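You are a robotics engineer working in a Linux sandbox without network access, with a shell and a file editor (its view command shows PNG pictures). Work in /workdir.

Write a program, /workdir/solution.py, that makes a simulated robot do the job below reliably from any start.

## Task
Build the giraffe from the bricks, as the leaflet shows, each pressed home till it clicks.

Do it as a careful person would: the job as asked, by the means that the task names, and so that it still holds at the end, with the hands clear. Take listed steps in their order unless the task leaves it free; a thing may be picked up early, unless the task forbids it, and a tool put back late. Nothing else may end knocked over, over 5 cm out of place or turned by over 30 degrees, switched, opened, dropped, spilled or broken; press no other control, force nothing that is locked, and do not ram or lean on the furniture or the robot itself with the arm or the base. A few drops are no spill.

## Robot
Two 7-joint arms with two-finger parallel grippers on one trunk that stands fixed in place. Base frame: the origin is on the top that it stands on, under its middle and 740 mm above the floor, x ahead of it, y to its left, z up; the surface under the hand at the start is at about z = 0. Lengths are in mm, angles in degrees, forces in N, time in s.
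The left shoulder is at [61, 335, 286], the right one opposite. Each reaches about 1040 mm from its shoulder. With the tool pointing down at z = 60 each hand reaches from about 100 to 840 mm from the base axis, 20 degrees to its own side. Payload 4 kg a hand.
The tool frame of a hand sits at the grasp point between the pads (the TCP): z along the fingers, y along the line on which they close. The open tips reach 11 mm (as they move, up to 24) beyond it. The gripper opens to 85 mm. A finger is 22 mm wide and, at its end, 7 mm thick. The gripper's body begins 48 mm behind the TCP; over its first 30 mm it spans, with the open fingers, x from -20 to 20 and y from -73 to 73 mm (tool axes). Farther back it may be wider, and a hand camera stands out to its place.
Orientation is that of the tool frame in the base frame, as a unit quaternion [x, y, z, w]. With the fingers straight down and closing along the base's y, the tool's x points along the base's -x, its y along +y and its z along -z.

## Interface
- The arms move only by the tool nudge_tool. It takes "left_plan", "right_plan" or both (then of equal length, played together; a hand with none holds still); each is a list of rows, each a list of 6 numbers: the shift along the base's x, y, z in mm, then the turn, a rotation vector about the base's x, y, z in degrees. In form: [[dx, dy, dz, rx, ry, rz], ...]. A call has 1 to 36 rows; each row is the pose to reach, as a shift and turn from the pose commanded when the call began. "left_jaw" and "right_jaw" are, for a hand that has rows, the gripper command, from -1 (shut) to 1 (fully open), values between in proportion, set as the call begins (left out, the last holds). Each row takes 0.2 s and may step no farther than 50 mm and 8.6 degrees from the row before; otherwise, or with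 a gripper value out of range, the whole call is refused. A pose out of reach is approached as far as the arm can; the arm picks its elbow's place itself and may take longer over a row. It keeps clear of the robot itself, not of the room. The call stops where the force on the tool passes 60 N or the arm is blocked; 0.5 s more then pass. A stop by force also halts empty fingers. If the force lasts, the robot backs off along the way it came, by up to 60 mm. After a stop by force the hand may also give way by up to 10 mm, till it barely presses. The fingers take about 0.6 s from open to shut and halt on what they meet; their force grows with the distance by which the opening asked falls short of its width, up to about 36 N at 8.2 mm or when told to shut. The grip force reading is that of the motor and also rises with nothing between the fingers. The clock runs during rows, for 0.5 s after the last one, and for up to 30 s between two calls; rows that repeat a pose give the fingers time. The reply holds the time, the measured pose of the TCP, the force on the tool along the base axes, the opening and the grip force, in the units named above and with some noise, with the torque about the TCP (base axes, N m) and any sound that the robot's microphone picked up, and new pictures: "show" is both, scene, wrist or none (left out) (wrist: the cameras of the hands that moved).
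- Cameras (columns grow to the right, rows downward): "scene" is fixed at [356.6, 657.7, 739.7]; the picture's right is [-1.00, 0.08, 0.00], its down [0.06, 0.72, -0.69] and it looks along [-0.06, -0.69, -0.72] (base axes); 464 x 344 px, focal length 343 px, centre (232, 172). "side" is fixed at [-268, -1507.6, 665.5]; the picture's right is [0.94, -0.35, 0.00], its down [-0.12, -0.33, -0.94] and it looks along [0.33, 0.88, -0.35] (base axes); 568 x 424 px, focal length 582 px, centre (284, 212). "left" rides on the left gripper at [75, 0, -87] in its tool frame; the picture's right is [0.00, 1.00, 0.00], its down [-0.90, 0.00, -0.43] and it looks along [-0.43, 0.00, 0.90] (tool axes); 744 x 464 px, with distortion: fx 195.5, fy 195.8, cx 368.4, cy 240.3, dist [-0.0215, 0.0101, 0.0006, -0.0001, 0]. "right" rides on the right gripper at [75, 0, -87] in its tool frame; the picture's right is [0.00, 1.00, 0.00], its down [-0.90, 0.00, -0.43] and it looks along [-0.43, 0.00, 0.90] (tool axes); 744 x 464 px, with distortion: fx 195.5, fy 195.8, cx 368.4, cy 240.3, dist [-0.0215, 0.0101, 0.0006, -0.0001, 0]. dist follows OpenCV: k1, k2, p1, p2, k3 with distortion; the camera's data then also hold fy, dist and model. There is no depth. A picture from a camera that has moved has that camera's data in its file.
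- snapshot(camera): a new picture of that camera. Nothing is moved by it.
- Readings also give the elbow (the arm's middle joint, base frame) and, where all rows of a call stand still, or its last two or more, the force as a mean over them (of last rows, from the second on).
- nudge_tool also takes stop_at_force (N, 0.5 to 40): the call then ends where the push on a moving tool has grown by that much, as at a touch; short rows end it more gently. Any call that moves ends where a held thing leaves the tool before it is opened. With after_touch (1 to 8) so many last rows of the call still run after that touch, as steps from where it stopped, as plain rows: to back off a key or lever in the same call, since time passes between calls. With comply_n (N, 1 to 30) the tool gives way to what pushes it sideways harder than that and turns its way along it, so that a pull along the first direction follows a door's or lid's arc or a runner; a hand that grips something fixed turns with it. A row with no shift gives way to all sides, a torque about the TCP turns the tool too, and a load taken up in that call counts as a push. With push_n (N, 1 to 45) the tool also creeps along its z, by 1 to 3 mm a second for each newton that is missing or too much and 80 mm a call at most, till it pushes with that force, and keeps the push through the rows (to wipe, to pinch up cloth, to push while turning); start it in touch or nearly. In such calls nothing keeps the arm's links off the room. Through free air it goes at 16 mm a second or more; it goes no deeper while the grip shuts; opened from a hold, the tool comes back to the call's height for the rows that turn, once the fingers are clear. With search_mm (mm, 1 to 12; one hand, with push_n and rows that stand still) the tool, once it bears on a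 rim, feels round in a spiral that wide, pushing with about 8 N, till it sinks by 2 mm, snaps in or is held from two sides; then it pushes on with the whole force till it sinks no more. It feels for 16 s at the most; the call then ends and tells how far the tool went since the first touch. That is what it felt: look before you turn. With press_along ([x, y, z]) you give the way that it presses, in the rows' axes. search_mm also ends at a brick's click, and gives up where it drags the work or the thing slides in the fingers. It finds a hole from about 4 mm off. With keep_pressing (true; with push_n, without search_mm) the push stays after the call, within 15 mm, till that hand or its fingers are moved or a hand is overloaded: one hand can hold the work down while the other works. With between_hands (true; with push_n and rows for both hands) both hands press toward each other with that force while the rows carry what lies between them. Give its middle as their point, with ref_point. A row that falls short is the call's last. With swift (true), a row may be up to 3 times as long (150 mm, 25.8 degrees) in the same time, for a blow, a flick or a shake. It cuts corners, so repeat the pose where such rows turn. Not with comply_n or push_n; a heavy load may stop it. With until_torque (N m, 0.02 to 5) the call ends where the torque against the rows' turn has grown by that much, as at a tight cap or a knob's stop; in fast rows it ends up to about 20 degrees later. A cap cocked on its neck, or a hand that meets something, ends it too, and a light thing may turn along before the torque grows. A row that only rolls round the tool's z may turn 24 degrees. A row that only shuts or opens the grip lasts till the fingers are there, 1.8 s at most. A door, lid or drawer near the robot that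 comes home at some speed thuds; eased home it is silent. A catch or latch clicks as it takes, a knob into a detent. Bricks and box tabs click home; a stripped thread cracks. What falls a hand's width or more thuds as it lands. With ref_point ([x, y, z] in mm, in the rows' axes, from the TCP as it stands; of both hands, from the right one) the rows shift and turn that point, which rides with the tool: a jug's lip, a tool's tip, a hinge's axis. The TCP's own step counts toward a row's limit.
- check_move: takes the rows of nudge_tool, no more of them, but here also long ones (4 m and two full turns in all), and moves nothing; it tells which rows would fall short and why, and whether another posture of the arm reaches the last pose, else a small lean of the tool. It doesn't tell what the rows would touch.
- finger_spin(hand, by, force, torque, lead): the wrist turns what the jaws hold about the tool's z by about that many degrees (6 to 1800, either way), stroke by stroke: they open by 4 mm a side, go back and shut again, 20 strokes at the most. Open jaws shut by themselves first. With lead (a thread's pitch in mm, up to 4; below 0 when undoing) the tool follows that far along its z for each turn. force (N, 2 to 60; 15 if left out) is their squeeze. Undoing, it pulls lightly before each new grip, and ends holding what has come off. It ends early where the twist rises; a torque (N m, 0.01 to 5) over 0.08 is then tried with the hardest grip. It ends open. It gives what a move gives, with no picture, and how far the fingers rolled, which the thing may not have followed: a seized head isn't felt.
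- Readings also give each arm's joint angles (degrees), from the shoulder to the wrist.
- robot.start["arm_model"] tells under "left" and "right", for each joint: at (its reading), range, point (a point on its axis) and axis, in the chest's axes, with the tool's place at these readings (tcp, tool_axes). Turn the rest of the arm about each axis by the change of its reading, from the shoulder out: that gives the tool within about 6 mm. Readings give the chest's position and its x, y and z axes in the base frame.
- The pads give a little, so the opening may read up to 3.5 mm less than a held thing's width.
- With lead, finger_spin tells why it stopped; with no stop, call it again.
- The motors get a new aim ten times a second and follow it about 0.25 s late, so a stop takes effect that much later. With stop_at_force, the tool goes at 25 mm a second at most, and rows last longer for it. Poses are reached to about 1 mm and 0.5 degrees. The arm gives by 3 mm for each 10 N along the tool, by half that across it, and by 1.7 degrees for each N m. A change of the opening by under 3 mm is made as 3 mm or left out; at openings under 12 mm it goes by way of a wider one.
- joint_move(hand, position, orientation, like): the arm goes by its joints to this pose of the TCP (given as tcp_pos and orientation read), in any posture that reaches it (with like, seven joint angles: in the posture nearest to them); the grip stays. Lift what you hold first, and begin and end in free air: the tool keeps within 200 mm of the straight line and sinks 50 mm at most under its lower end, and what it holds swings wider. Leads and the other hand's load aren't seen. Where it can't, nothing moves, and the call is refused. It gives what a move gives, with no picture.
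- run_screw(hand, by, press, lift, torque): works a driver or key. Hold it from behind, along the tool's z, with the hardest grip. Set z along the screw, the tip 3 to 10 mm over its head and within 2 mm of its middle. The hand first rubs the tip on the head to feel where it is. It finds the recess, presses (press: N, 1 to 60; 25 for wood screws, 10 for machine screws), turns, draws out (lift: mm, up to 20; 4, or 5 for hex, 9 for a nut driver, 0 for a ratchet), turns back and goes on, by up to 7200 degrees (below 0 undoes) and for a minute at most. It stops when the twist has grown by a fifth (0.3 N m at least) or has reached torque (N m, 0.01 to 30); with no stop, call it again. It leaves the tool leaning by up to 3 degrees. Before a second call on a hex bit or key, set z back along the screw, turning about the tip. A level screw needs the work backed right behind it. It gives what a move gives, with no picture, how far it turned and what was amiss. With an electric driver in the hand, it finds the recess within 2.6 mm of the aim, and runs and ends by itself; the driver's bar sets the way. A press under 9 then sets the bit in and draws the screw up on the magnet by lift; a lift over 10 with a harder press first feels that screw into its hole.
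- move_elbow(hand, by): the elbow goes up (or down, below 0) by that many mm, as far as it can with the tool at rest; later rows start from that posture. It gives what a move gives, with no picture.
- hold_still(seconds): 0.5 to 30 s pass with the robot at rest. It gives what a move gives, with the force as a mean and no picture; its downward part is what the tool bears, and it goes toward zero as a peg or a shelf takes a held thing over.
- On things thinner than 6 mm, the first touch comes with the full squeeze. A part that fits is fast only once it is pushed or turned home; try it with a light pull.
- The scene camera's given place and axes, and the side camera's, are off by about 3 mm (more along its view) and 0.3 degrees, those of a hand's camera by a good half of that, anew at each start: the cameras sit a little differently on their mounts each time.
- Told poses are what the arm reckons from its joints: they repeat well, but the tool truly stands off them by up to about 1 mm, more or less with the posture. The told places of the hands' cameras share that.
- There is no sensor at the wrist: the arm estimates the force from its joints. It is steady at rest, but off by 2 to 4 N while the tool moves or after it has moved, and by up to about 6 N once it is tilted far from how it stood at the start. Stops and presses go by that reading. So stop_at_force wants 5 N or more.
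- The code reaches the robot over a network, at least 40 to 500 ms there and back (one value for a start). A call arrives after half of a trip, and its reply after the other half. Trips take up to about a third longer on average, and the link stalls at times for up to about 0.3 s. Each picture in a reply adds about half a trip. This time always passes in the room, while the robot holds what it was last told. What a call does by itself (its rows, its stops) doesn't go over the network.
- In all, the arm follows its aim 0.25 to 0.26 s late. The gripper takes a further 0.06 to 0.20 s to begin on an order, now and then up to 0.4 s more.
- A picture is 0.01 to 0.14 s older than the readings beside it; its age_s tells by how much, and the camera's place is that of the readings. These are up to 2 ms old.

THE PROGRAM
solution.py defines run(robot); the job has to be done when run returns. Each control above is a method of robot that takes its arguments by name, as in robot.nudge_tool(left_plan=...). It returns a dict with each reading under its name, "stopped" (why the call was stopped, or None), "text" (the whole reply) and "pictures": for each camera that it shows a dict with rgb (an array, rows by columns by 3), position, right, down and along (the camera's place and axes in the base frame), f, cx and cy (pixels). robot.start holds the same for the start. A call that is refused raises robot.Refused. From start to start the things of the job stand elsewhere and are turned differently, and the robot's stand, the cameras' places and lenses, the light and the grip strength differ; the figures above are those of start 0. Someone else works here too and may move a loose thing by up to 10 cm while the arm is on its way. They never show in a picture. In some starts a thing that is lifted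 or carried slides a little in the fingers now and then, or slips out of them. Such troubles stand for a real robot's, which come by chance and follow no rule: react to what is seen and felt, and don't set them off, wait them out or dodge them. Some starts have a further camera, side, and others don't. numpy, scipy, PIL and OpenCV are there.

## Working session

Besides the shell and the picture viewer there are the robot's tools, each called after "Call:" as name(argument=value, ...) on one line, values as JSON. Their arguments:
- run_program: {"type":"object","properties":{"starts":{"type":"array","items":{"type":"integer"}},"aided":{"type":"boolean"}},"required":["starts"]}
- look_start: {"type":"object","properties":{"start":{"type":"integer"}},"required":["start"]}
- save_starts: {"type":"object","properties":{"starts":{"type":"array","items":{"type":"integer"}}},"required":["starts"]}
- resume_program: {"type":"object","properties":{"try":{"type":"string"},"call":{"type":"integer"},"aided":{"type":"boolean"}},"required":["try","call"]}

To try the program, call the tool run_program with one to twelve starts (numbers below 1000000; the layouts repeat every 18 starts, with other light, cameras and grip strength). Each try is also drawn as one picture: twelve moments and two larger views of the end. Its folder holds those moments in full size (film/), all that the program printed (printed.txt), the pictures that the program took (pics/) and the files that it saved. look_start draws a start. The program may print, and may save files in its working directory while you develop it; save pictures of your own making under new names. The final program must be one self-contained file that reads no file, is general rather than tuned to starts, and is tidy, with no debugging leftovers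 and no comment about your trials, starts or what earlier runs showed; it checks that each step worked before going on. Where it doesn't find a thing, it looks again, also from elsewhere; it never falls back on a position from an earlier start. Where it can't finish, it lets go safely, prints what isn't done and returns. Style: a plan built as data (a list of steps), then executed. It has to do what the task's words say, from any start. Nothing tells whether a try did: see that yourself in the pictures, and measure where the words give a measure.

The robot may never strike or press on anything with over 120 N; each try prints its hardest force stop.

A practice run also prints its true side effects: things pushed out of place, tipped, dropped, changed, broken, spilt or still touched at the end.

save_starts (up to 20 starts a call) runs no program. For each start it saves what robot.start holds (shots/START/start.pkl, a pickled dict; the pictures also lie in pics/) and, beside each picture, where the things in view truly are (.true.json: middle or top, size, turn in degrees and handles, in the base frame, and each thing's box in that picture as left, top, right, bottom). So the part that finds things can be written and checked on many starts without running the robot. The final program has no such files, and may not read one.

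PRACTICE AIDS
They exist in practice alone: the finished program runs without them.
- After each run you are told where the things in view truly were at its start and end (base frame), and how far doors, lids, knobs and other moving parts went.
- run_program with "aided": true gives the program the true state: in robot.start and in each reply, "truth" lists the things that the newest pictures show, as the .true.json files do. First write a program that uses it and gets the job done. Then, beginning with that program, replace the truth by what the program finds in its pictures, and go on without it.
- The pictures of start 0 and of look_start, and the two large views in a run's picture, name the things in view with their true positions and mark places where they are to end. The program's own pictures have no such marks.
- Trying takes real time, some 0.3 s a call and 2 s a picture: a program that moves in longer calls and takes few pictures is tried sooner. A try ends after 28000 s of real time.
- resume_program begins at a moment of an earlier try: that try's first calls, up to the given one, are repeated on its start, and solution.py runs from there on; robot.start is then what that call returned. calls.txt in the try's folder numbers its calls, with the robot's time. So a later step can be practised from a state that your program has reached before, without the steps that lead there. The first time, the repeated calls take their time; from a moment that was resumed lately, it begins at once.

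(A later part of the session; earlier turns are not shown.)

```bash
cd /workdir; cat parts/45_find* parts/47_plate* parts/50_table* parts/55_grips*
```

```text
# ---------------------------------------------------------------------------------------------
# Finding the plate and the loose bricks
# ---------------------------------------------------------------------------------------------

COMPASS = np.array([turn('z', 22.5 * i)[0, :2] for i in range(16)])
BRICK_COLOURS = ('yellow', 'orange', 'brown', 'lime')
GOOD_FIT = 0.33
CLOSE_LOOK = 300.0


@lru_cache
def hull_of(shape):
    """The points that span the shape: its corners and the rims of its outer studs."""
    studs = studs_of(shape)
    outer = studs[np.abs(studs[:, 0]) == np.abs(studs[:, 0]).max()]
    rim = np.c_[STUD_RADIUS * COMPASS[::2], np.full(8, STUD_HEIGHT)]
    return np.vstack([*corners_of(shape), *(outer[:, None] + rim)])


@lru_cache
def rests_of(shape):
    """The ways in which the shape can lie with its middle over the origin, upright first."""
    tips = [('y', 0), ('y', -90), ('y', 180)]
    tips += [('x', 90)] * (shape is not SQUARE) + [('x', -90), ('y', 138)] * shape.sloped
    rests = []
    for rot in itertools.starmap(turn, tips):
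        hull = hull_of(shape) @ rot.T
        low, high = hull.min(0), hull.max(0)
        rests.append(Pose(-(low + high * [1, 1, 0]) * [0.5, 0.5, 1], rot))
    return rests


@dataclass(eq=False)
class Brick:
    colour: str
    shape: Shape
    pose: Pose
    score: float = 0.0          # how well its edges fitted the picture
    seen_from: float = 0.0      # the camera's distance then
    worth: float = 0.0          # how much of that picture it explained

    @property
    def hull(self):
        return self.pose.apply(hull_of(self.shape))

    @property
    def box(self):
        size = self.shape.size + STUD_HEIGHT * UP
        return Box(self.pose @ Pose.flat(0, 0, size[2] / 2), size / 2)

    @property
    def middle(self):
        return self.box.pose.p

    @property
    def upright(self):
        return self.pose.R[2, 2] > 0.995

    @property
    def model(self):
        return model_of(self.shape).at(self.pose)

    @property
    def rank(self):
        """Of two accounts of one place, the one of the higher rank is believed."""
        return self.score > GOOD_FIT, self.seen_from < CLOSE_LOOK, self.worth

    def overlaps(self, other):
        return min(self.box.distance(other.middle), other.box.distance(self.middle)) < 5

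    def is_for(self, step):
        return (self.colour, self.shape) == (step.colour, step.shape)


def silhouette(view, points):
    """The mask of the pixels that a convex thing covers."""
    mask = np.zeros(view.rgb.shape[:2], np.uint8)
    outline = cv2.convexHull(np.int32(view.project(points).clip(-2000, 2000) * 16))
    return cv2.fillConvexPoly(mask, outline, 1, shift=4) > 0


def blobs(view, colour, taken):
    """The pixels of each patch of that colour, leaving out what is taken."""
    mask = np.uint8((view.colours[colour] > 0.4) & ~taken)
    mask = cv2.morphologyEx(mask, cv2.MORPH_CLOSE, np.ones((3, 3), np.uint8))
    mask = cv2.morphologyEx(mask, cv2.MORPH_OPEN, np.ones((3, 3), np.uint8))
    count, labels, stats, _ = cv2.connectedComponentsWithStats(mask)
    return [np.argwhere(labels == i)[:, ::-1] for i in range(1, count) if stats[i, cv2.CC_STAT_AREA] > 25]


def stencil(pixels, normals, size):
    """The grain that these edges would leave in a picture of that size."""
    doubled = np.c_[normals[:, 0] ** 2 - normals[:, 1] ** 2, 2 * normals[:, 0] * normals[:, 1]]
    spots = np.int32(np.round(pixels)).clip(0, size - 1)
    grain, weight = np.zeros((size[1], size[0], 2), np.float32), np.zeros(size[::-1], np.float32)
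    np.add.at(grain, (spots[:, 1], spots[:, 0]), doubled)
    np.add.at(weight, (spots[:, 1], spots[:, 0]), 1)
    grain = cv2.GaussianBlur(grain, (0, 0), 0.9) / (cv2.GaussianBlur(weight, (0, 0), 0.9)[..., None] + 0.25)
    return grain / (np.linalg.norm(grain) + 1e-6)


def match(view, model, pose, leeway):
    """Shift a model level by up to so many pixels to where it best explains the picture's edges."""
    seen = model.only(~hidden(model.points, pose.inverse().apply(view.pose.p), model.solids[:1]))
    pixels, normals = edge_pixels(view, seen, pose)
    corner = np.floor(pixels.min(0)) - 2
    size = np.int32(pixels.max(0) - corner + 4).clip(None, 400)
    window = np.dstack(np.meshgrid(*(np.arange(-leeway, n + leeway) for n in size))) + corner
    scores = cv2.matchTemplate(cv2.remap(view.grain, np.float32(window), None, cv2.INTER_NEAREST),
                               stencil(pixels - corner, normals, size), cv2.TM_CCORR)
    _, best, _, spot = cv2.minMaxLoc(scores)
    middle = pose.apply(seen.points.mean(0))
    moved = view.meet(view.project(middle) + spot - leeway, middle[2])[0]
    return best, pose.shifted(moved - middle)


def evidence(view, model, pose, others):
    """How much of the picture's edges a model explains; edges that coincide count once."""
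    pixels, normals = edge_pixels(view, visible(view, model, pose, others), pose)
    apart = ((pixels[:, None] - pixels) ** 2).sum(2)
    weights = 1 / (np.exp(-apart / 4) * (normals @ normals.T) ** 2).sum(1)
    return float(weights @ agreement(view, pixels, normals) / np.sqrt(weights.sum() + 1))


def colour_of(view, mask):
    """The bricks' colour that prevails in a part of the picture, if any does."""
    share, name = max((view.colours[name][mask].mean(), name) for name in BRICK_COLOURS)
    return name if share > 0.25 else None


def laid_flat(shape, pose, floor):
    """A fitted pose without the small tilt and height that the brick can't have on a flat floor."""
    up = max((rest.R[2] for rest in rests_of(shape)), key=lambda one: one @ pose.R[2])
    if up @ pose.R[2] < np.cos(np.radians(4)):
        return pose
    rot = Rotation.align_vectors([UP], [pose.R @ up])[0].as_matrix() @ pose.R
    return Pose(np.r_[pose.p[:2], floor - (hull_of(shape) @ rot[2]).min()], rot)


def identify(view, blob, colour, floor, others):
    """The brick that best explains a patch of colour, or None."""
    place = view.meet(blob.mean(0), floor + 12)[0]
    distance = float(np.linalg.norm(place - view.pose.p))
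    scale = np.linalg.norm(view.project(place + view.pose.R[:, 0]) - view.project(place))
    guesses = []
    for shape in dict.fromkeys(step.shape for step in PLAN if step.colour == colour):
        for rest in rests_of(shape)[:None if distance < CLOSE_LOOK else 1]:
            period = 360 // len(shape.same_turns) if rest.R[2, 2] ** 2 > 0.99 else 360
            turns = [match(view, model_of(shape), Pose.flat(*place[:2], floor, yaw) @ rest, int(12 * scale) + 2)
                     for yaw in range(0, period, 10 if shape.length == 2 else 6)]
            guesses += [(score, shape, pose) for i, (score, pose) in enumerate(turns)
                        if score >= max(turns[i - 1][0], turns[(i + 1) % len(turns)][0])]
    found = []
    for _, shape, pose in sorted(guesses, key=lambda guess: -guess[0])[:8]:
        model = model_of(shape)
        pose, _ = refine(view, model, pose, (3, 3, 1.5, 0.7, 0.7, 6), others)
        pose, score = refine(view, model, pose, (2, 2, 1.5, 0.5, 0.5, 4), others)
        strength = evidence(view, model, pose, others)
        pose = laid_flat(shape, pose, floor)
        brick = Brick(colour, shape, pose, score, distance)
        mask = silhouette(view, brick.hull)
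        covered = mask[blob[:, 1], blob[:, 0]].mean()
        if covered > 0.4 and colour_of(view, mask) == colour:
            bare = view.colours['wood'][mask].mean()
            brick.worth = strength * (1 + covered) * (2 - bare)
            found.append(brick)
    return max(found, key=lambda brick: brick.worth, default=None)


def rim_marks(outward, height):
    """Points round the plate, so far outside its rim."""
    x, y = PLATE.size[:2] / 2 + outward
    return np.array([(a, side * y, height) for a in np.linspace(-x, x, 13) for side in (-1, 1)]
                    + [(side * x, b, height) for b in np.linspace(-y, y, 9) for side in (-1, 1)])


def plate_outline(view, guess, others):
    """The plate's rough pose by its green on the wood, and how many points of its rim tell it."""
    contrast = view.colours['green'] - view.colours['wood']
    inner = np.vstack([rim_marks(-4, PLATE_HEIGHT), rim_marks(-20, PLATE_HEIGHT)[::2]])
    outer = rim_marks(7, 3)

    def score(params):
        inside, outside = (sample(contrast, view.project(spread_flat(marks, params))).sum(1)
                           for marks in (inner, outer))
        return inside - outside

    seeds = [] if guess is None else [(*guess.p[:2], guess.yaw)]
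    for blob in sorted(blobs(view, 'green', np.zeros(contrast.shape, bool)), key=len)[-3:]:
        spread = view.meet(blob[::len(blob) // 300 + 1], PLATE_HEIGHT)
        if not hidden(spread.mean(0)[None], view.pose.p, others)[0]:
            (x, y), _, yaw = cv2.minAreaRect(np.float32(spread[:, :2]))
            seeds += [(x, y, yaw), (x, y, yaw + 90)]
    stages = [((8, 8, 3), (5, 5, 3)), ((2, 2, 1), (3, 3, 3))]
    found = [search(score, np.array(seed), stages) for seed in seeds]
    if not found:
        return None, 0.0
    (x, y, yaw), best = max(found, key=lambda one: one[1])
    if guess is not None:
        yaw += 180 * round((guess.yaw - yaw) / 180)
    return Pose.flat(x, y, 0, yaw), best


def fit_plate(view, build, guess, others):
    """The exact pose of the plate with what stands on it, or None where it isn't seen well."""
    rough, support = plate_outline(view, guess, others)
    if support < 45:
        return None
    starts = [rough @ Pose.flat(0, 0, 0, twist) for twist in (0, -1.5, 1.5)]
    if guess is not None and gap(guess.p, rough.p) < 7 and abs(guess.yaw - rough.yaw) < 3:
        starts[0] = guess
    for start in starts:
        pose, _ = slide(view, build, start, others, (1, 1, 1.5), (5, 5, 3))
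        pose, _ = refine(view, build, pose, (5, 5, 3, 0.4, 0.4, 2), others)
        pose, score = refine(view, build, pose, (2, 2, 2, 0.3, 0.3, 1), others, reaches=(1.2, 1.0, 1.0))
        note('plate', pose.p, rotvec(pose.R), support, score)  #DEV
        if score > 0.33:
            return pose
    return None


# ---------------------------------------------------------------------------------------------
# What is known of the table
# ---------------------------------------------------------------------------------------------

SIGHT = 560.0
LOOSE_THINGS = Box(Pose.flat(0, 0), np.array([2000, 2000, 26]))


class Table:
    """The leaflet, the plate with what is built on it, and the loose bricks as last seen."""

    def __init__(self, stand, feet):
        leaflet = leaflet_obstacles(stand) if stand else []
        self.fixed = TRUNK + leaflet
        self.screens = np.array([box_solid(-box.half, box.half, box.pose) for box in leaflet]
                                + [box_solid((-45, -45, 0), (45, 45, 290), Pose.flat(*foot)) for foot in feet]
                                + [box_solid((-35, -35, 0), (35, 35, 120))])
        self.plate, self.built, self.bricks = None, [], []
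        self.landmarks = [*feet, *(stand.apply(on_sheet((-200, 200), (0,))) if stand else [])]
        cells = np.array(list(itertools.product(range(-20, 941, 40), range(-620, 621, 40), [12])), float)
        bodies = self.fixed + [Capsule(foot, foot + UP, 60) for foot in feet]
        self.cells = cells[np.min([body.distance(cells) for body in bodies], 0) > 12]
        self.unseen = np.ones(len(self.cells), bool)

    @property
    def build(self):
        """The model of the plate and its bricks, in the plate's frame."""
        return Model.join([model_of(PLATE)] + [model_of(step.shape).at(step.seat) for step in self.built])

    @property
    def standing(self):
        return [Brick(step.colour, step.shape, self.plate @ step.seat) for step in self.built]

    @property
    def supports(self):
        """The plate and its bricks."""
        return [Brick('green', PLATE, self.plate), *self.standing] if self.plate else []

    def obstacles(self, but=None):
        return self.fixed + [brick.box for brick in self.supports + self.bricks if brick is not but]

    def overhead(self, but=None):
        """What an arm on its way has to clear."""
        tall = [brick.box for brick in self.supports + self.bricks
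                if brick is not but and brick.hull[:, 2].max() > 26]
        return self.fixed + [LOOSE_THINGS] + tall

    def lacks(self, colour):
        """Whether fewer bricks of that colour are known than the plan has."""
        known = [brick for brick in self.bricks if brick.score > GOOD_FIT] + self.built
        return (sum(one.colour == colour for one in known) < sum(step.colour == colour for step in PLAN))

    def free_spots(self, shape, but=None):
        """Places between known things where a brick could stand alone, the handiest first."""
        outline = cv2.convexHull(np.float32([*self.landmarks, self.plate.p])[:, :2].copy())
        spots = self.cells[[cv2.pointPolygonTest(outline, tuple(cell[:2]), True) > 10 for cell in self.cells]]
        room = np.min([body.distance(spots) for body in self.obstacles(but)], 0) - shape.size[0] / 2
        cost = np.linalg.norm(spots - self.plate.p, axis=1) + 4 * np.maximum(0, 90 - room)
        chosen = []
        for spot in spots[room > 35][cost[room > 35].argsort()]:
            if all(gap(spot, other) > 110 for other in chosen):
                chosen.append(spot)
        return chosen

    def locate_plate(self, view, hand):
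        """Bring the plate's place up to date. Gives its pose as this picture has it, or None."""
        pose = fit_plate(view, self.build, self.plate, np.concatenate([hand, self.screens]))
        if pose:
            self.plate = Pose.flat(*pose.p[:2], 0, pose.yaw)
        return pose

    def notice(self, view, hand):
        """Bring the loose bricks in this picture up to date."""
        others = np.concatenate([hand, self.screens, *(brick.model.solids[:1] for brick in self.standing)])
        self.unseen &= ~in_sight(view, self.cells, others, 0.85 * SIGHT)
        self.bricks = [brick for brick in self.bricks if still_known(view, brick, others)]
        for colour in BRICK_COLOURS:
            taken = np.zeros(view.rgb.shape[:2], np.uint8)
            for brick in self.bricks + [brick for brick in self.standing if brick.colour == colour]:
                taken |= silhouette(view, brick.hull)
            for blob in blobs(view, colour, cv2.dilate(taken, np.ones((5, 5), np.uint8)) > 0):
                self.examine(view, blob, colour, others)

    def examine(self, view, blob, colour, others):
        """Enter the brick behind a new patch of colour, or a guess that wants a closer look."""
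        corner, along, down = view.meet(blob.mean(0) + [(0, 0), (1, 0), (0, 1)], 12)
        area = len(blob) * np.linalg.norm(np.cross(along - corner, down - corner))
        if not 220 < area < 14000 or not in_sight(view, corner[None], self.screens)[0]:
            return
        floors = [] if hidden(corner[None], view.pose.p, others)[0] else [0.0]
        for box in (brick.box for brick in self.supports):
            top = box.pose.p[2] + box.half[2]
            if box.distance(view.meet(blob.mean(0), top + 12))[0] < 17:
                floors.append(top)
        found = [identify(view, blob, colour, floor, others) for floor in set(floors)]
        found = [brick for brick in found if brick and not any(brick.overlaps(one) for one in self.standing)]
        if found:
            brick = max(found, key=lambda one: one.worth)
        elif area > 600 and 0.0 in floors:
            brick = Brick(colour, SQUARE, Pose.flat(*corner[:2]), seen_from=np.inf)
        else:
            return
        if in_sight(view, brick.hull, others).mean() < 0.8:
            brick.seen_from = np.inf
        if brick.score < GOOD_FIT and np.linalg.norm(corner - view.pose.p) < CLOSE_LOOK and not found:
            return
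        rivals = [other for other in self.bricks if brick.overlaps(other)]
        if all(other.rank < brick.rank for other in rivals):
            note('see', brick.colour, brick.shape.name, brick.pose.p, brick.pose.yaw, brick.pose.R[2], brick.score, brick.seen_from)  #DEV
            self.bricks = [other for other in self.bricks if other not in rivals] + [brick]
            if brick.score > GOOD_FIT and brick.seen_from < SIGHT:
                self.landmarks.append(brick.pose.p)


def in_sight(view, points, others, sight=SIGHT):
    """Which points the camera sees from near enough and from steeply enough above."""
    rays, pixels = points - view.pose.p, view.project(points)
    distance = np.linalg.norm(rays, axis=1)
    seen = (distance < sight) & (-rays[:, 2] > 0.55 * distance)
    seen &= ((pixels > 4) & (pixels < view.size - 5)).all(1)
    return seen & ~hidden(points, view.pose.p, others)


def still_known(view, brick, others):
    """False where this picture can tell better what lies there, or shows that the brick is gone."""
    if in_sight(view, brick.hull, others).mean() < 0.9:
        return True
    distance = np.linalg.norm(brick.pose.p - view.pose.p)
    if distance < 0.8 * brick.seen_from:
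        return False
    if view.colours['wood'][silhouette(view, brick.hull)].mean() > 0.4:
        return False
    if distance > CLOSE_LOOK:
        return True
    pose, score = refine(view, model_of(brick.shape), brick.pose, (3, 3, 1.5, 0.5, 0.5, 3), others)
    return score > 0.8 * brick.score and gap(pose.p, brick.pose.p) < 4


# ---------------------------------------------------------------------------------------------
# Ways to hold a brick
# ---------------------------------------------------------------------------------------------

PAD_HALF_WIDTH, WIDEST_GRIP = 11.0, 66.0
TIPS_OVER_STUDS, TIPS_OVER_TABLE = 6.5, 2.5
AXES = np.vstack([np.eye(3), -np.eye(3)])


@dataclass(frozen=True, eq=False)
class Grip:
    tool: Pose      # the tool in the brick's frame
    width: float


def grip_on(shape, rot, ups, margin, along=0.0):
    """The grip with the tool turned by rot, its tips that margin above whatever the brick lies on.

    All is in the brick's frame; ups are the directions that point up while it is held.
    """
    size = shape.size + STUD_HEIGHT * UP
    closing = np.abs(rot[:, 1]).argmax()
    anchor = np.array([-STUD_PITCH / 2 if shape.sloped and closing == 2 else along, 0, size[2] / 2])
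    depth = 10.0
    for up in ups:
        room = anchor @ up - (hull_of(shape) @ up).min() - margin - PAD_HALF_WIDTH * abs(rot[:, 0] @ up)
        depth = min(depth, room / max(-rot[:, 2] @ up, 0.1))
    return Grip(Pose(anchor + (depth - tip_reach(size[closing])) * rot[:, 2], rot), size[closing])


def closing_axes(shape):
    """The brick's axes along which the fingers can close on it and turn it over."""
    narrow = shape.size[0] < WIDEST_GRIP and not shape.sloped
    return [axis for axis in AXES if narrow or axis[0] == 0]


def turns_needed(shape, up):
    """How often a brick has to be taken and turned until it is upright, given which way is up."""
    if up[2] > 0.99:
        return 0
    pivot = unit(np.cross(up, UP))
    return 1 if up[2] > -0.8 and any(axis @ pivot > 0.9 for axis in closing_axes(shape)) else 2


def steady_ups(shape):
    """The brick's axes that can point up when it is set down."""
    return [up for up in AXES if not shape.sloped or up[0] + up[2] >= 0]


def held_balls(shape, held):
    """Balls in the tool frame that cover a held brick."""
    feet = studs_of(replace(shape, sloped=False)) * [1, 1, 0.6]
    return np.c_[held.apply(feet), np.full(len(feet), 15)]
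```

```bash
cd /workdir; cat parts/60_arm* parts/65_choose*
```

```text
# ---------------------------------------------------------------------------------------------
# Commands to the arms
# ---------------------------------------------------------------------------------------------

FULL_OPENING = 85.0
PARKED = np.array([0, -12, 0, 42, 0, 50, 0], float)
SAG = 0.38      # mm by which the arm gives for each newton that it presses with


class Trouble(Exception):
    """A part of the job did not go as meant."""


class Link:
    """The robot, its latest readings and the clicks heard so far."""

    def __init__(self, robot):
        self.robot, self.readings, self.clicks = robot, dict(robot.start), 0

    def call(self, control, **arguments):
        try:
            reply = getattr(self.robot, control)(**arguments)
        except self.robot.Refused as refusal:
            raise Trouble(f'{control} was refused: {refusal}') from refusal
        record(control, arguments, reply)  #DEV
        self.readings.update(reply)
        self.clicks += str(reply.get('heard', '')).count('click')
        return reply


class Arm:
    def __init__(self, link, side):
        start = link.robot.start
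        chest = Pose(np.array(start['chest position']), np.array(start['chest axes']).T)
        self.link, self.side = link, side
        self.chain = Chain(start['arm_model'][side], chest)
        self.aim = self.pose        # the pose last commanded
        self.retreat = None         # the way back into free air, while the hand is among the bricks
        self.camera_trim = 0.0      # by how much the camera sits farther along the tool than told

    def read(self, name):
        return np.array(self.link.readings[f'{self.side}_{name}'], float)

    @property
    def q(self):
        return self.read('joint angles')

    @property
    def pose(self):
        return Pose(self.read('tcp_pos'), Rotation.from_quat(self.read('orientation')).as_matrix())

    @property
    def opening(self):
        return float(self.read('grip_width'))

    @property
    def parked(self):
        """The posture in which it is out of the other arm's way."""
        return np.r_[PARKED[:6], np.clip(self.q[6], -150, 150)]

    def move(self, *targets, opening=None, rest=0, stride=20.0, **options):
        """Take the tool along straight lines through the targets, then rest for some rows."""
        way = [self.aim]
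        for target in targets:
            last = way[-1]
            count = max(np.linalg.norm(target.p - last.p) / stride,
                        np.linalg.norm(rotvec(target.R @ last.R.T)) / 7, 1)
            way += [last.towards(target, share) for share in np.linspace(0, 1, int(np.ceil(count)) + 1)[1:]]
        options[f'{self.side}_plan'] = [
            np.r_[pose.p - self.aim.p, rotvec(pose.R @ self.aim.R.T)].round(3).tolist()
            for pose in way[1:] + way[-1:] * rest]
        if opening is not None:
            options[f'{self.side}_jaw'] = float(np.clip(2 * opening / FULL_OPENING - 1, -1, 1))
        reply = self.link.call('nudge_tool', **options)
        self.arrive(way[-1], reply)
        return reply

    def swing(self, q):
        """Go by the joints to a posture."""
        pose = self.chain.pose(q)
        reply = self.link.call('joint_move', hand=self.side, position=pose.p.tolist(),
                               orientation=Rotation.from_matrix(pose.R).as_quat().tolist(), like=q.tolist())
        self.arrive(pose, reply)

    def arrive(self, target, reply):
        """Keep track of the commanded pose, and object where the tool has not got there."""
        leeway = 4 + 1.5 * SAG * np.linalg.norm(self.read('wrist_force'))
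        if reply['stopped'] or np.linalg.norm(self.pose.p - target.p) > leeway:
            self.aim = self.pose
            raise Trouble(reply['stopped'] or f'the {self.side} hand fell short')
        self.aim = target

    def weigh(self, target):
        """Move a little and give the force on the tool at rest there."""
        return np.array(self.move(target, rest=2, stride=1.0)[f'{self.side}_mean force'])

    def picture(self):
        view = View(self.link.call('snapshot', camera=self.side)['pictures'][self.side])
        view.pose = view.pose.shifted(self.camera_trim * self.pose.R[:, 2])
        return view


# ---------------------------------------------------------------------------------------------
# Choosing arm, grip and posture
# ---------------------------------------------------------------------------------------------

BACK_OFF = 55.0                     # between a brick and the pose from which the hand looks at it
TAKING_ROOM, LEAVING_ROOM = 14.0, 10.0      # how much wider than the brick the fingers open


@dataclass(eq=False)
class Stop:
    """A place of the tool, with the posture in free air from which it goes there straight."""
    arm: Arm
    tool: Pose
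    before: Pose
    q: np.ndarray
    cost: float


@dataclass(eq=False)
class Transfer:
    """One brick taken and set elsewhere: on its seat, or for the time being on the table."""
    brick: Brick
    grip: Grip
    take: Stop
    leave: Stop
    settles: Pose = None    # how it will lie on the table; None if it goes on its seat

    @property
    def cost(self):
        arm = self.take.arm
        return (self.take.cost + self.leave.cost + np.abs(self.take.q - self.leave.q).max() / 70
                + np.abs(self.take.q - arm.q).max() / 70 + (arm.pose.p[2] > 700))


class Chooser:
    """Weighs the ways to do something, with the table as it is now believed to be."""

    def __init__(self, table, arms):
        self.table, self.arms, self.known = table, arms, {}

    def stop(self, arm, tool, before, opening, but=None):
        """The best way for that arm to come straight from one pose to another, or None."""
        key = (arm.side, *tool.p.round(1), *tool.R.round(2).flat, *before.p.round(), opening)
            other, = (one for one in self.arms if one is not arm)
            obstacles = self.table.obstacles(but) + other.chain.capsules(PARKED)
            balls = np.vstack([HAND_BALLS, finger_balls(opening)])
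            self.known[key] = None
            for q in arm.chain.postures(tool)[:4]:
                way = arm.chain.follow(q, [before.towards(tool, share) for share in np.linspace(0, 1, 5)])
                if way is None:
                    continue
                free = arm.chain.clearance(way, balls, obstacles).min(0)
                body = free[:-len(finger_balls(opening))].min()
                if body > 6 and free.min() > 1:
                    cost = arm.chain.strain(q) + arm.chain.strain(way[0]) + max(0, 20 - body) / 7
                    self.known[key] = Stop(arm, tool, before, way[0], cost + max(0, 3.5 - free.min()) / 2)
                    break

    def at_table(self, arm, tool, opening, brick):
        """The stop at which to take a loose brick or to set it down."""
        return self.stop(arm, tool, tool.shifted(BACK_OFF * unit(UP - tool.R[:, 2])), opening, brick)

    def at_seat(self, arm, tool, opening, step, brick=None):
        """The stop at which to press a brick home; the way to it leads over all that is built."""
        levels = max([other.level + 1 for other in self.table.built] + [0]) - step.level
        return self.stop(arm, tool, tool.shifted((42 + max(levels, 0) * BRICK_HEIGHT) * UP), opening, brick)

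    def direct(self, brick, step, pose=None):
        """The best transfer of an upright brick to its seat, or None. Pose is where it would be."""
        pose, shape = pose or brick.pose, brick.shape
        if turns_needed(shape, pose.R[2]):
            return None
        pose = Pose.flat(*pose.p, pose.yaw)
        for pitches in ((0,), (-8, 8), (-16, 16)):
            found = []
            for arm, pitch, side in itertools.product(self.arms, pitches, (0, 180)):
                grip = grip_on(shape, tool_down(side, pitch), [UP], TIPS_OVER_STUDS, step.hold_at * STUD_PITCH)
                takes = [self.at_table(arm, pose @ Pose.flat(0, 0, 0, spin) @ grip.tool,
                                       grip.width + TAKING_ROOM, brick) for spin in shape.same_turns]
                for spin in (0, 90)[:1 + (shape is SQUARE)] if any(takes) else ():
                    leave = self.at_seat(arm, self.table.plate @ step.seat @ Pose.flat(0, 0, 0, spin) @ grip.tool,
                                         grip.width + LEAVING_ROOM, step, brick)
                    found += [Transfer(brick, grip, take, leave) for take in takes if take and leave]
            if found:
                return min(found, key=lambda transfer: transfer.cost)
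        return None

    def relay(self, brick, step, rng):
        """A transfer to a free spot that brings a brick nearer to being upright and in reach."""
        shape, up = brick.shape, brick.pose.R[2]
        ways = []
        for axis, pitch, goal in itertools.product(closing_axes(shape), range(-70, 31, 10), steady_ups(shape)):
            if abs(axis @ up) > 0.5 or axis @ goal or turns_needed(shape, goal) > turns_needed(shape, up):
                continue
            down = unit(axis * (axis @ up) - up)
            rot = np.c_[np.cross(axis, down), axis, down] @ turn('y', -pitch)
            lean = np.degrees(np.arctan2(-rot[:, 0] @ goal, -rot[:, 2] @ goal))
            for slack in (0, 20, 35, 45) if goal[2] > 0 and up[2] < 0.5 else (0,):
                leaves = lean - np.sign(lean) * slack
                if -72 < leaves < 32 and slack <= abs(lean):
                    effort = abs(pitch + 10) + abs(leaves + 10) + 1.5 * slack + 30 * abs(axis[2])
                    ways.append((turns_needed(shape, goal), effort, rot, goal, leaves))
        spots = self.table.free_spots(shape, brick)[:6]
        for needed, _, rot, goal, leaves in sorted(ways, key=lambda way: way[:2]):
            ups = [up, (tool_down(0, leaves) @ rot.T)[2]]
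            for margin, arm in itertools.product((TIPS_OVER_TABLE, TIPS_OVER_STUDS), self.arms):
                grip = grip_on(shape, rot, ups, margin)
                take = self.at_table(arm, brick.pose @ grip.tool, grip.width + TAKING_ROOM, brick)
                for spot, yaw in itertools.product(spots if take else (), rng.permutation(8) * 45):
                    tool = self.set_down(shape, tool_down(yaw, leaves) @ rot.T, spot) @ grip.tool
                    leave = self.at_table(arm, tool, grip.width + LEAVING_ROOM, brick)
                    if leave and leave.cost < 5:
                        lying = tool.R @ rot.T
                        tip = Rotation.align_vectors([UP], [lying @ goal])[0].as_matrix()
                        settles = self.set_down(shape, tip @ lying, spot)
                        if needed or self.direct(brick, step, settles):
                            return Transfer(brick, grip, take, leave, settles)
        return None

    def resting_place(self, arm, shape, held, width, rng):
        """Where to put a brick out of the hand: the stop and the pose it will lie in, or None."""
        ways = []
        for goal in steady_ups(shape):
            x, y, z = held.R @ goal
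            lean = np.degrees(np.arctan2(-x, -z))
            if abs(y) < 0.3 and -72 < lean < 40:
                ways.append((turns_needed(shape, goal), abs(lean), lean))
        for (_, _, lean), spot in itertools.product(sorted(ways), self.table.free_spots(shape)[:8]):
            poses = [self.set_down(shape, tool_down(yaw, lean) @ held.R, spot) for yaw in rng.permutation(8) * 45]
            tools = [pose @ held.inverse() for pose in poses]
            rise = max(0, 3 + PAD_HALF_WIDTH * abs(tools[0].R[2, 0]) - tools[0].apply([0, 0, tip_reach(width)])[2])
            stops = [self.at_table(arm, tool.shifted(rise * UP), width + LEAVING_ROOM, None) for tool in tools]
            if any(stops):
                return min(((stop, pose) for stop, pose in zip(stops, poses) if stop),
                           key=lambda way: way[0].cost + np.abs(way[0].q - arm.q).max() / 70)
        return None

    @staticmethod
    def set_down(shape, rot, spot):
        """The pose in which a brick, turned by rot, touches the table with its middle over a spot."""
        hull = hull_of(shape) @ rot.T
        return Pose(spot * [1, 1, 0] - np.r_[hull.mean(0)[:2], hull[:, 2].min()], rot)

    def lookout(self, point, distance, rng):
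        """A stop from which a hand camera sees the point from that distance, or None."""
        ahead = np.array([75 - 0.17 * distance, 0, distance - 87])
        for pitch in (0, -25, -50):
            found = []
            for arm, yaw in itertools.product(self.arms, np.arange(0, 360, 45) + rng.uniform(0, 45)):
                rot = tool_down(yaw, pitch)
                tool = Pose(point - rot @ ahead, rot)
                stop = self.stop(arm, tool, tool, FULL_OPENING)
                screens = [self.table.screens, *(brick.model.solids[:1] for brick in self.table.standing)]
                if stop and not hidden(point[None], tool.apply([75, 0, -87]), np.concatenate(screens))[0]:
                    found.append(stop)
            if found:
                return min(found, key=lambda stop: stop.cost / 2 + np.abs(stop.q - stop.arm.q).max() / 60
                           + 2 * (stop.arm.pose.p[2] > 700))
        return None
```

```bash
cd /workdir; cat parts/70_build*; cat dev/tail.py dev/make.sh
```

```text
# ---------------------------------------------------------------------------------------------
# Doing the job
# ---------------------------------------------------------------------------------------------

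PRESS_IN_HAND, PRESS_ON_TOP = 25.0, 46.0    # held by its sides, a brick slides under a harder push
TRIES_PER_STEP = 8


@dataclass(eq=False)
class Load:
    """The brick in a hand."""
    arm: Arm
    brick: Brick
    width: float
    held: Pose      # the brick in the tool frame
    unmoved: bool = True

    @property
    def there(self):
        return abs(self.arm.opening - self.width) < 3.5

    @property
    def pose(self):
        return self.arm.pose @ self.held


def nearest_turn(shape, pose, like):
    """Of the poses that are the same for this shape, the one that is turned most like another."""
    return max((pose @ Pose.flat(0, 0, 0, spin) for spin in shape.same_turns),
               key=lambda one: np.trace(one.R.T @ like.R))


def bearers(step):
    """Where along the plate's studs the step's brick has something under it."""
    below = [other.along for other in PLAN
             if other.level == step.level - 1 and other.shape.length <= step.shape.length
             and abs(other.along - step.along) < (other.shape.length + step.shape.length) / 2]
    return below or [step.along]


class Builder:
    def __init__(self, robot):
        self.link = Link(robot)
        self.arms = [Arm(self.link, side) for side in ('left', 'right')]
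        self.rng = np.random.default_rng(0)
        self.table, self.load = None, None
        self.focus = np.array([300.0, 0.0, 0.0])    # where a search begins

    # --- getting about -----------------------------------------------------------------------

    def chooser(self):
        return Chooser(self.table, self.arms)

    def travel(self, arm, q):
        """Take an arm through free air to a posture."""
        other, = (one for one in self.arms if one is not arm)
        balls = [HAND_BALLS, finger_balls(arm.opening)]
        if self.load and self.load.arm is arm:
            balls.append(held_balls(self.load.brick.shape, self.load.held))
        obstacles = self.table.overhead() + other.chain.capsules(other.q)
        way = arm.chain.route(arm.q, q, np.vstack(balls), obstacles, self.rng)
        if way is None:
            raise Trouble(f'the {arm.side} arm finds no free way')
        for waypoint in way:
            for piece in arm.chain.split(arm.q, waypoint):
                arm.swing(piece)

    def park(self, arm):
        if np.abs(arm.q - arm.parked).max() > 12:
            self.travel(arm, arm.parked)

    def go(self, stop):
        """Bring the hand to the pose before a stop, with the other arm out of the way."""
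        self.park(*(one for one in self.arms if one is not stop.arm))
        if np.abs(stop.arm.q - stop.q).max() > 3:
            self.travel(stop.arm, stop.q)

    # --- looking -----------------------------------------------------------------------------

    def hand(self, arm):
        """What hides part of the table from that hand's camera."""
        solids = hand_solids(arm.pose, arm.opening)
        if self.load and self.load.arm is arm:
            return np.concatenate([solids, model_of(self.load.brick.shape).at(self.load.pose).solids])
        return solids

    def sight_plate(self, arm, view):
        """The plate's pose in this picture, or None. Its height also trims the camera's place."""
        plate = self.table.locate_plate(view, self.hand(arm))
        if plate and np.linalg.norm(plate.p - view.pose.p) < 420 and arm.pose.R[2, 2] < -0.9:
            error = plate.p[2]
            if abs(arm.camera_trim + error) < 7:
                arm.camera_trim += error
                view.pose, plate = view.pose.shifted(-error * UP), plate.shifted(-error * UP)
        return plate

    def take_in(self, arm, view):
        plate = self.table.plate
        if plate is None or in_sight(view, plate.apply(rim_marks(0, 5)), self.hand(arm)).mean() > 0.5:
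            self.sight_plate(arm, view)
        self.table.notice(view, self.hand(arm))

    def look_at(self, point, distance):
        stop = self.chooser().lookout(point, distance, self.rng)
        note('look_at', point, distance, stop and stop.arm.side)  #DEV
        if stop:
            self.go(stop)
            self.take_in(stop.arm, stop.arm.picture())

    def sweep(self, done, distance):
        """Look at the parts of the table not yet seen, the near ones first, until done() holds."""
        table = self.table
        for _ in range(16):
            cells = table.cells[table.unseen]
            if done() or not len(cells):
                return
            crowd = (np.linalg.norm(cells[:, None] - cells, axis=2) < distance / 2).sum(1)
            point = cells[(np.sqrt(crowd) - np.linalg.norm(cells - self.focus, axis=1) / 110).argmax()]
            table.unseen &= np.linalg.norm(table.cells - point, axis=1) > 70
            self.look_at(point, distance)

    def survey(self):
        """Find the leaflet, the plate and as many bricks as the plan has."""
        views = {name: View(picture) for name, picture in self.link.readings['pictures'].items()}
        stand = find_leaflet(list(views.values()))
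        for arm in self.arms:
            if stand is None:
                arm.move(arm.aim.shifted(150 * UP), stride=40)
                views[arm.side] = arm.picture()
                stand = find_leaflet(list(views.values()))
        self.table = table = Table(stand, [arm.chain.foot for arm in self.arms])
        for arm in self.arms:
            self.take_in(arm, views[arm.side])
        self.sweep(lambda: table.plate and not any(map(table.lacks, BRICK_COLOURS)), 300)
        if table.plate is None:
            self.find_plate()

    def find_plate(self):
        """Look for the plate where it was, then all over the table."""
        table, before = self.table, self.table.plate
        if before:
            self.look_at(before.p + [0, 0, 10], 340)
        for distance in (330, 260):
            table.unseen[:] = True
            self.sweep(lambda: table.plate is not before, distance)
        if table.plate is before:
            raise Trouble('the base plate is not to be seen')

    def find(self, step):
        """The known bricks of the step's kind; where there is none, look for one."""
        table = self.table

        def fitting():
            return [brick for brick in table.bricks if brick.is_for(step) and brick.score > GOOD_FIT]

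        def inspect():
            alike = [brick for brick in table.bricks if brick.colour == step.colour]
            for brick in sorted(alike, key=lambda one: (one.score > GOOD_FIT, -one.seen_from)):
                if not fitting() and brick in table.bricks and not all(brick.rank[:2]):
                    table.bricks.remove(brick)
                    self.look_at(brick.middle, 200)

        for distance in (280, 230, 280):
            self.sweep(lambda: fitting() or not table.lacks(step.colour), distance)
            inspect()
            self.sweep(fitting, distance)
            inspect()
            if fitting():
                return fitting()
            table.unseen[:] = True
            for brick in table.bricks:
                brick.seen_from = np.inf
        raise Trouble('no such brick is to be seen')

    def sight_load(self, view):
        """Bring the held brick's place in the hand up to date; object if it isn't what it should be."""
        load, tool = self.load, self.load.arm.pose
        model, hand = model_of(load.brick.shape), hand_solids(tool, load.arm.opening)
        guess = load.pose
        frame = np.c_[unit(np.cross(tool.R[:, 1], UP)), tool.R[:, 1], UP]
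        kept, _ = slide(view, model, guess, hand, (0.8, 0.8, 0), (5, 4, 0), frame)
        kept, score = refine(view, model, kept, (3, 3, 0.6 if load.unmoved else 1.0, 0.2, 0.3, 0.3), hand, frame)
        middle = Pose(tool.apply([0, 0, tip_reach(load.width) - 6]), frame)
        tried = [slide(view, model, middle @ Pose(np.zeros(3), turn('y', pitch)) @ middle.inverse() @ kept,
                       hand, (1.5, 0, 1.5), (8, 0, 7), frame) for pitch in range(-36, 37, 6)]
        free = max(tried, key=lambda one: one[1])[0]
        for _ in range(2):
            free, free_score = refine(view, model, free, (3, 3, 3, 0.3, 4, 0.3), hand, frame)
        apart = np.linalg.norm(free.apply(model.points) - kept.apply(model.points), axis=1).max()
        gain = evidence(view, model, free, hand) / max(evidence(view, model, kept, hand), 0.1)
        note('load', (tool.inverse() @ kept).p, score, 'free', frame.T @ (free.p - kept.p), frame.T @ rotvec(free.R @ kept.R.T), free_score, gain)  #DEV
        if apart > 1.5 and gain > 1.06:
            kept, score, load.unmoved = free, free_score, False
        elif load.unmoved:
            kept = Pose(kept.p, guess.R)
        if score < GOOD_FIT:
            raise Trouble('the brick in the hand is not seen as expected')
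        seen = tool.inverse() @ kept
        load.held = tool.inverse() @ kept.shifted((guess.p[2] - kept.p[2]) * UP) if load.unmoved else seen
        return seen

    # --- taking and leaving ------------------------------------------------------------------

    def choose(self, step):
        """The next transfer that brings a brick to the step's seat or nearer to it."""
        bricks, chooser = self.find(step), self.chooser()
        direct = list(filter(None, (chooser.direct(brick, step) for brick in bricks)))
        if direct:
            return min(direct, key=lambda transfer: transfer.cost)
        for brick in bricks:
            transfer = chooser.relay(brick, step, self.rng)
            if transfer:
                return transfer
            self.table.bricks.remove(brick)
            self.look_at(brick.middle, 200)
        raise Trouble('no arm can get at the brick')

    def take(self, transfer):
        """Look at the brick from close by and, if it lies as believed, pick it up."""
        arm, grip, planned = transfer.take.arm, transfer.grip, transfer.take.tool
        opening = grip.width + TAKING_ROOM
        self.go(transfer.take)
        arm.move(transfer.take.before, opening=opening, rest=2)
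        self.table.bricks.remove(transfer.brick)
        self.take_in(arm, arm.picture())
        for brick in self.table.bricks:
            if brick.is_for(transfer.brick) and all(brick.rank[:2]):
                pose = nearest_turn(brick.shape, brick.pose, planned @ grip.tool.inverse())
                tool = pose @ grip.tool
                alike = np.linalg.norm(tool.p - planned.p) < 15 and np.trace(tool.R.T @ planned.R) > 2.95
                stop = alike and self.chooser().at_table(arm, tool, opening, brick)
                if stop:
                    break
        else:
            return False
        self.table.bricks.remove(brick)
        self.focus = brick.pose.p
        arm.retreat = stop.before
        arm.move(stop.before.towards(tool, 0.4))
        arm.move(tool, stride=8, stop_at_force=12)
        arm.move(tool, opening=0, rest=3)
        held = grip.tool.inverse()
        held = held.shifted((arm.pose.inverse().apply(pose.p) - held.p) * [1, 0, 1])
        self.load = Load(arm, brick, grip.width, held)
        if not self.load.there:
            self.load = None
            arm.move(tool, opening=opening, rest=3)
            raise Trouble('the fingers did not close on the brick as meant')
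        self.withdraw(arm)
        return True

    def withdraw(self, arm):
        """Go back into free air from between the bricks."""
        target, arm.retreat = arm.retreat, None
        if target:
            arm.move(target)

    def release(self):
        arm, width = self.load.arm, self.load.width
        self.load = None
        arm.move(arm.aim, opening=width + LEAVING_ROOM, rest=3)
        self.withdraw(arm)

    def set_down(self, stop, settles):
        """Leave the held brick on the table, to settle in that pose."""
        arm, brick = stop.arm, self.load.brick
        self.go(stop)
        view = arm.picture()
        self.take_in(arm, view)
        if not self.chooser().at_table(arm, stop.tool, self.load.width + LEAVING_ROOM, None):
            raise Trouble('the spot on the table is not free')
        with suppress(Trouble):
            self.sight_load(view)
        lowest = (stop.tool @ self.load.held).apply(hull_of(brick.shape))[:, 2].min()
        tool = stop.tool.shifted(max(0.5 - lowest, -1.0) * UP)
        arm.retreat = stop.before
        arm.move(stop.before.towards(tool, 0.7))
        with suppress(Trouble):
            arm.move(tool, stride=3, rest=1, stop_at_force=8)
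        self.release()
        self.focus = settles.p
        self.table.bricks.append(replace(brick, pose=settles, seen_from=np.inf))
        self.take_in(arm, arm.picture())

    def fetch(self, step):
        """Get the step's brick into a hand, in a grip that can seat it. Gives the stop at the seat."""
        for _ in range(10):
            transfer = self.choose(step)
            note('transfer', step, transfer.take.arm.side, transfer.brick.pose.p, 'tool z', transfer.take.tool.R[:, 2], 'to', transfer.settles and transfer.settles.p, transfer.leave.tool.R[:, 2])  #DEV
            if self.take(transfer):
                if transfer.settles is None:
                    return transfer.leave
                self.set_down(transfer.leave, transfer.settles)
        raise Trouble('the brick could not be taken')

    # --- seating -----------------------------------------------------------------------------

    def home_pose(self, step):
        """Look: the tool's pose at which the held brick is home, and the brick's pose on its seat."""
        arm = self.load.arm
        view = arm.picture()
        plate = self.sight_plate(arm, view)
        if plate is None:
            raise Trouble('the plate is not where it was')
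        held = self.sight_load(view)
        seat = nearest_turn(step.shape, plate @ step.seat, self.load.pose)
        seat = Pose.flat(*seat.p, seat.yaw)
        home = seat @ held.inverse()
        tips = held.inverse().apply([(x, 0, tip_reach(self.load.width)) for x in (-11, 11)])
        hold = (plate.inverse() @ seat).apply(tips.mean(0))[0] / STUD_PITCH - step.along - step.hold_at
        note('home', (seat.inverse() @ arm.pose @ held).p, rotvec((seat.inverse() @ arm.pose @ held).R), 'tips', tips[:, 2], hold)  #DEV
        lowest = STUD_HEIGHT + 0.3 if step.level in (0, 3) else 1.0
        if tips[:, 2].min() < lowest or tips[:, 2].mean() > 15 or abs(hold) > 0.5 or home.R[2, 2] > -0.9:
            raise Trouble('the brick has slid too far in the fingers')
        return home, seat.inverse() @ arm.pose @ held

    def line_up(self, arm, target):
        """Bring the tool over a pose to a fraction of a millimetre, a little lower with each try."""
        arm.move(target.shifted(1.5 * UP), stride=4, rest=1)
        for _ in range(4):
            miss = (target.p - arm.pose.p) * [1, 1, 0]
            note('miss', miss)  #DEV
            if np.linalg.norm(miss) < 0.3:
                break
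            arm.move(arm.aim.shifted(0.6 * miss - 0.4 * UP), rest=1)

    def press(self, arm, home, limit, clicks):
        """Push down toward a height until so many clicks are heard or the force is at its limit."""
        heard, idle = self.link.clicks, arm.read('wrist_force')
        target = arm.aim.shifted((home - 0.5 - arm.aim.p[2]) * UP)
        while True:
            force = arm.weigh(target) - idle
            note('  press', arm.aim.p[2] - home, arm.pose.p[2] - home, force, self.link.clicks - heard)  #DEV
            if (self.link.clicks - heard >= clicks or force[2] > limit - 2 or arm.pose.p[2] < home - 2.5
                    or arm.aim.p[2] < home - 1.3 * SAG * limit - 2):
                break
            target = arm.aim.shifted(0.1 * force * [1, 1, 0] - np.clip(SAG * (limit - force[2]), 1, 2.5) * UP)
        arm.move(Pose(arm.pose.p + 0.03 * force[2] * UP, arm.aim.R), stride=5, rest=1)
        return self.link.clicks - heard

    def seat(self, step, stop):
        """Line the held brick up with its studs, press it on and let go. Gives the clicks heard."""
        arm = stop.arm
        self.go(stop)
        for _ in range(3):
            home, _ = self.home_pose(step)
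            if gap(home.p, arm.pose.p) < 14:
                break
            stop = self.chooser().at_seat(arm, home, self.load.width + LEAVING_ROOM, step)
            if stop is None:
                raise Trouble('the seat is out of reach in this grip')
            self.go(stop)
        stop = self.chooser().at_seat(arm, home, self.load.width + LEAVING_ROOM, step)
        if stop is None or gap(home.p, arm.pose.p) > 14:
            raise Trouble('the way to the seat is not free')
        aside = sum(2.0 * np.sign(step.along - other.along) * self.table.plate.R[:, 0]
                    for other in self.table.built
                    if other.level == step.level and abs(step.along - other.along) == 2)
        arm.retreat = stop.before
        arm.move(stop.before.shifted(aside), home.shifted(aside + 28 * UP))
        arm.move(home.shifted(aside + 14 * UP), home.shifted(aside / 4 + 11 * UP), stride=7, rest=1)
        clicks = 0
        for attempt in range(4):
            home, _ = self.home_pose(step)
            if gap(home.p, arm.pose.p) > 4:
                raise Trouble('the plate or the brick has moved')
            dither = 0.35 * attempt * np.r_[COMPASS[self.rng.integers(16)], 0] if attempt > 1 else 0
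            self.line_up(arm, home.shifted(dither + 5.5 * UP))
            clicks = self.press(arm, home.p[2], PRESS_IN_HAND, len(bearers(step)))
            if clicks:
                break
            _, sits = self.home_pose(step)
            if sits.p[2] < 3.2 and np.linalg.norm(sits.p[:2]) < 0.7:
                break
            arm.move(arm.aim.shifted(4 * UP), stride=2, rest=1)
        self.release()
        return clicks

    def lift_over_seat(self, arm, step):
        """How high the step's brick stands over its seat, or None if it isn't there."""
        view, model = arm.picture(), model_of(step.shape)
        self.table.built.append(step)
        plate = self.sight_plate(arm, view)
        self.table.built.pop()
        if plate is None:
            return None
        seat = plate @ step.seat
        others = np.concatenate([self.hand(arm), *(brick.model.solids for brick in self.table.standing)])
        pose, _ = slide(view, model, seat.shifted(2 * UP), others, (0, 0, 0.5), (0, 0, 8))
        pose, score = refine(view, model, pose, (0.4, 0.4, 2, 0.3, 0.3, 0.5), others)
        note('placed', (seat.inverse() @ pose).p, score)  #DEV
        there = score > GOOD_FIT and colour_of(view, silhouette(view, pose.apply(hull_of(step.shape)))) == step.colour
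        return pose.p[2] - seat.p[2] if there else None

    def press_on_top(self, arm, step):
        """Push the brick home with the shut fingers, over each thing that bears it."""
        clicks = 0
        arm.move(arm.aim, opening=0, rest=3)
        for along in bearers(step):
            top = self.table.plate.apply([along * STUD_PITCH, 0, step.seat.p[2] + BRICK_HEIGHT + STUD_HEIGHT])
            top -= 6 * step.shape.sloped * (self.table.plate @ step.seat).R[:, 0]
            home = Pose(top - tip_reach(0) * arm.aim.R[:, 2] + PAD_HALF_WIDTH * abs(arm.aim.R[2, 0]) * UP, arm.aim.R)
            arm.retreat = home.shifted(25 * UP)
            arm.move(arm.retreat, home.shifted(7 * UP), stride=10, rest=1)
            clicks += self.press(arm, home.p[2], PRESS_ON_TOP, 1)
            self.withdraw(arm)
        arm.move(arm.aim.shifted(20 * UP), opening=46, rest=3)
        return clicks

    def build(self, step):
        stop = self.fetch(step)
        clicks = self.seat(step, stop)
        for pressed in (False, True):
            lift = self.lift_over_seat(stop.arm, step)
            if lift is None:
                raise Trouble('the brick is not on its seat')
            if lift < 1.5 and (pressed or clicks >= len(bearers(step))):
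                self.table.built.append(step)
                return
            if not pressed:
                clicks += self.press_on_top(stop.arm, step)
        raise Trouble('the brick did not go home')

    # --- when something goes wrong -----------------------------------------------------------

    def recover(self, step):
        """Get the hands into free air and empty, and be ready to look at the table afresh."""
        if self.load and not self.load.there:
            self.focus, self.load = self.load.arm.pose.p * [1, 1, 0], None
        for arm in self.arms:
            self.withdraw(arm)
        self.table.unseen[:] = True
        if self.load:
            brick = replace(self.load.brick, pose=self.load.pose)
            found = self.chooser().resting_place(self.load.arm, brick.shape, self.load.held, self.load.width, self.rng)
            if found is None:
                raise Trouble('there is no place to set the brick down')
            self.set_down(*found)
        self.find_plate()

    def carry_out(self, step):
        """Do one step, over again after each mishap. Tells whether it is done."""
        troubled = False
        for _ in range(TRIES_PER_STEP):
            try:
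                if troubled:
                    self.recover(step)
                self.build(step)
                return True
            except Trouble as trouble:
                troubled = True
                print(f'{step}: {trouble}')
        return False

    def finish(self):
        """Leave nothing in the hands and take both arms clear."""
        with suppress(Trouble):
            if self.load:
                self.recover(None)
        for arm in sorted(self.arms, key=lambda one: -one.pose.p[2]):
            with suppress(Trouble):
                self.withdraw(arm)
                self.park(arm)


def run(robot):
    builder = Builder(robot)
    done = 0
    try:
        builder.survey()
        while done < len(PLAN) and builder.carry_out(PLAN[done]):
            done += 1
    except Trouble as trouble:
        print(trouble)
    if builder.table:
        builder.finish()
    for step in PLAN[done:]:
        print(f'Not done: {step}')
    if done == len(PLAN):
        print('The giraffe is built.')


import pickle,time,traceback
np.set_printoptions(suppress=True,precision=2,linewidth=250)
LOG=[];NOW=[0,0]
def note(*a): print(f'[{NOW[0]} {NOW[1]:.0f}]',*[f'{x:.2f}' if isinstance(x,(float,np.floating)) else x for x in a])
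def pack(r):
    r=dict(r);r['pictures']={k:{**p,'rgb':cv2.imencode('.png',np.asarray(p['rgb']))[1]} for k,p in r.get('pictures',{}).items()};return r
def record(control,args,r):
    NOW[0]+=1;NOW[1]=r.get('time',NOW[1])
    LOG.append((NOW[0],control,args,pack(r)))
    if r.get('stopped') or r.get('heard'): note('!!',control,r.get('stopped'),r.get('heard'))
_run=run
def run(robot):
    LOG.append((0,'start',{},pack(robot.start)))
    try: _run(robot)
    except Exception: print(traceback.format_exc())
    finally:
        note('cpu',time.process_time());pickle.dump(LOG,open('out.pkl','wb'));print(' '*3000)
#!/bin/bash
cd /workdir
if [ "$1" = final ]; then cat parts/*.py | grep -v '#DEV$' > solution.py; else cat parts/*.py dev/tail.py $1 > solution.py; fi
python -c "import ast;ast.parse(open('/workdir/solution.py').read())" && wc -l solution.py
```

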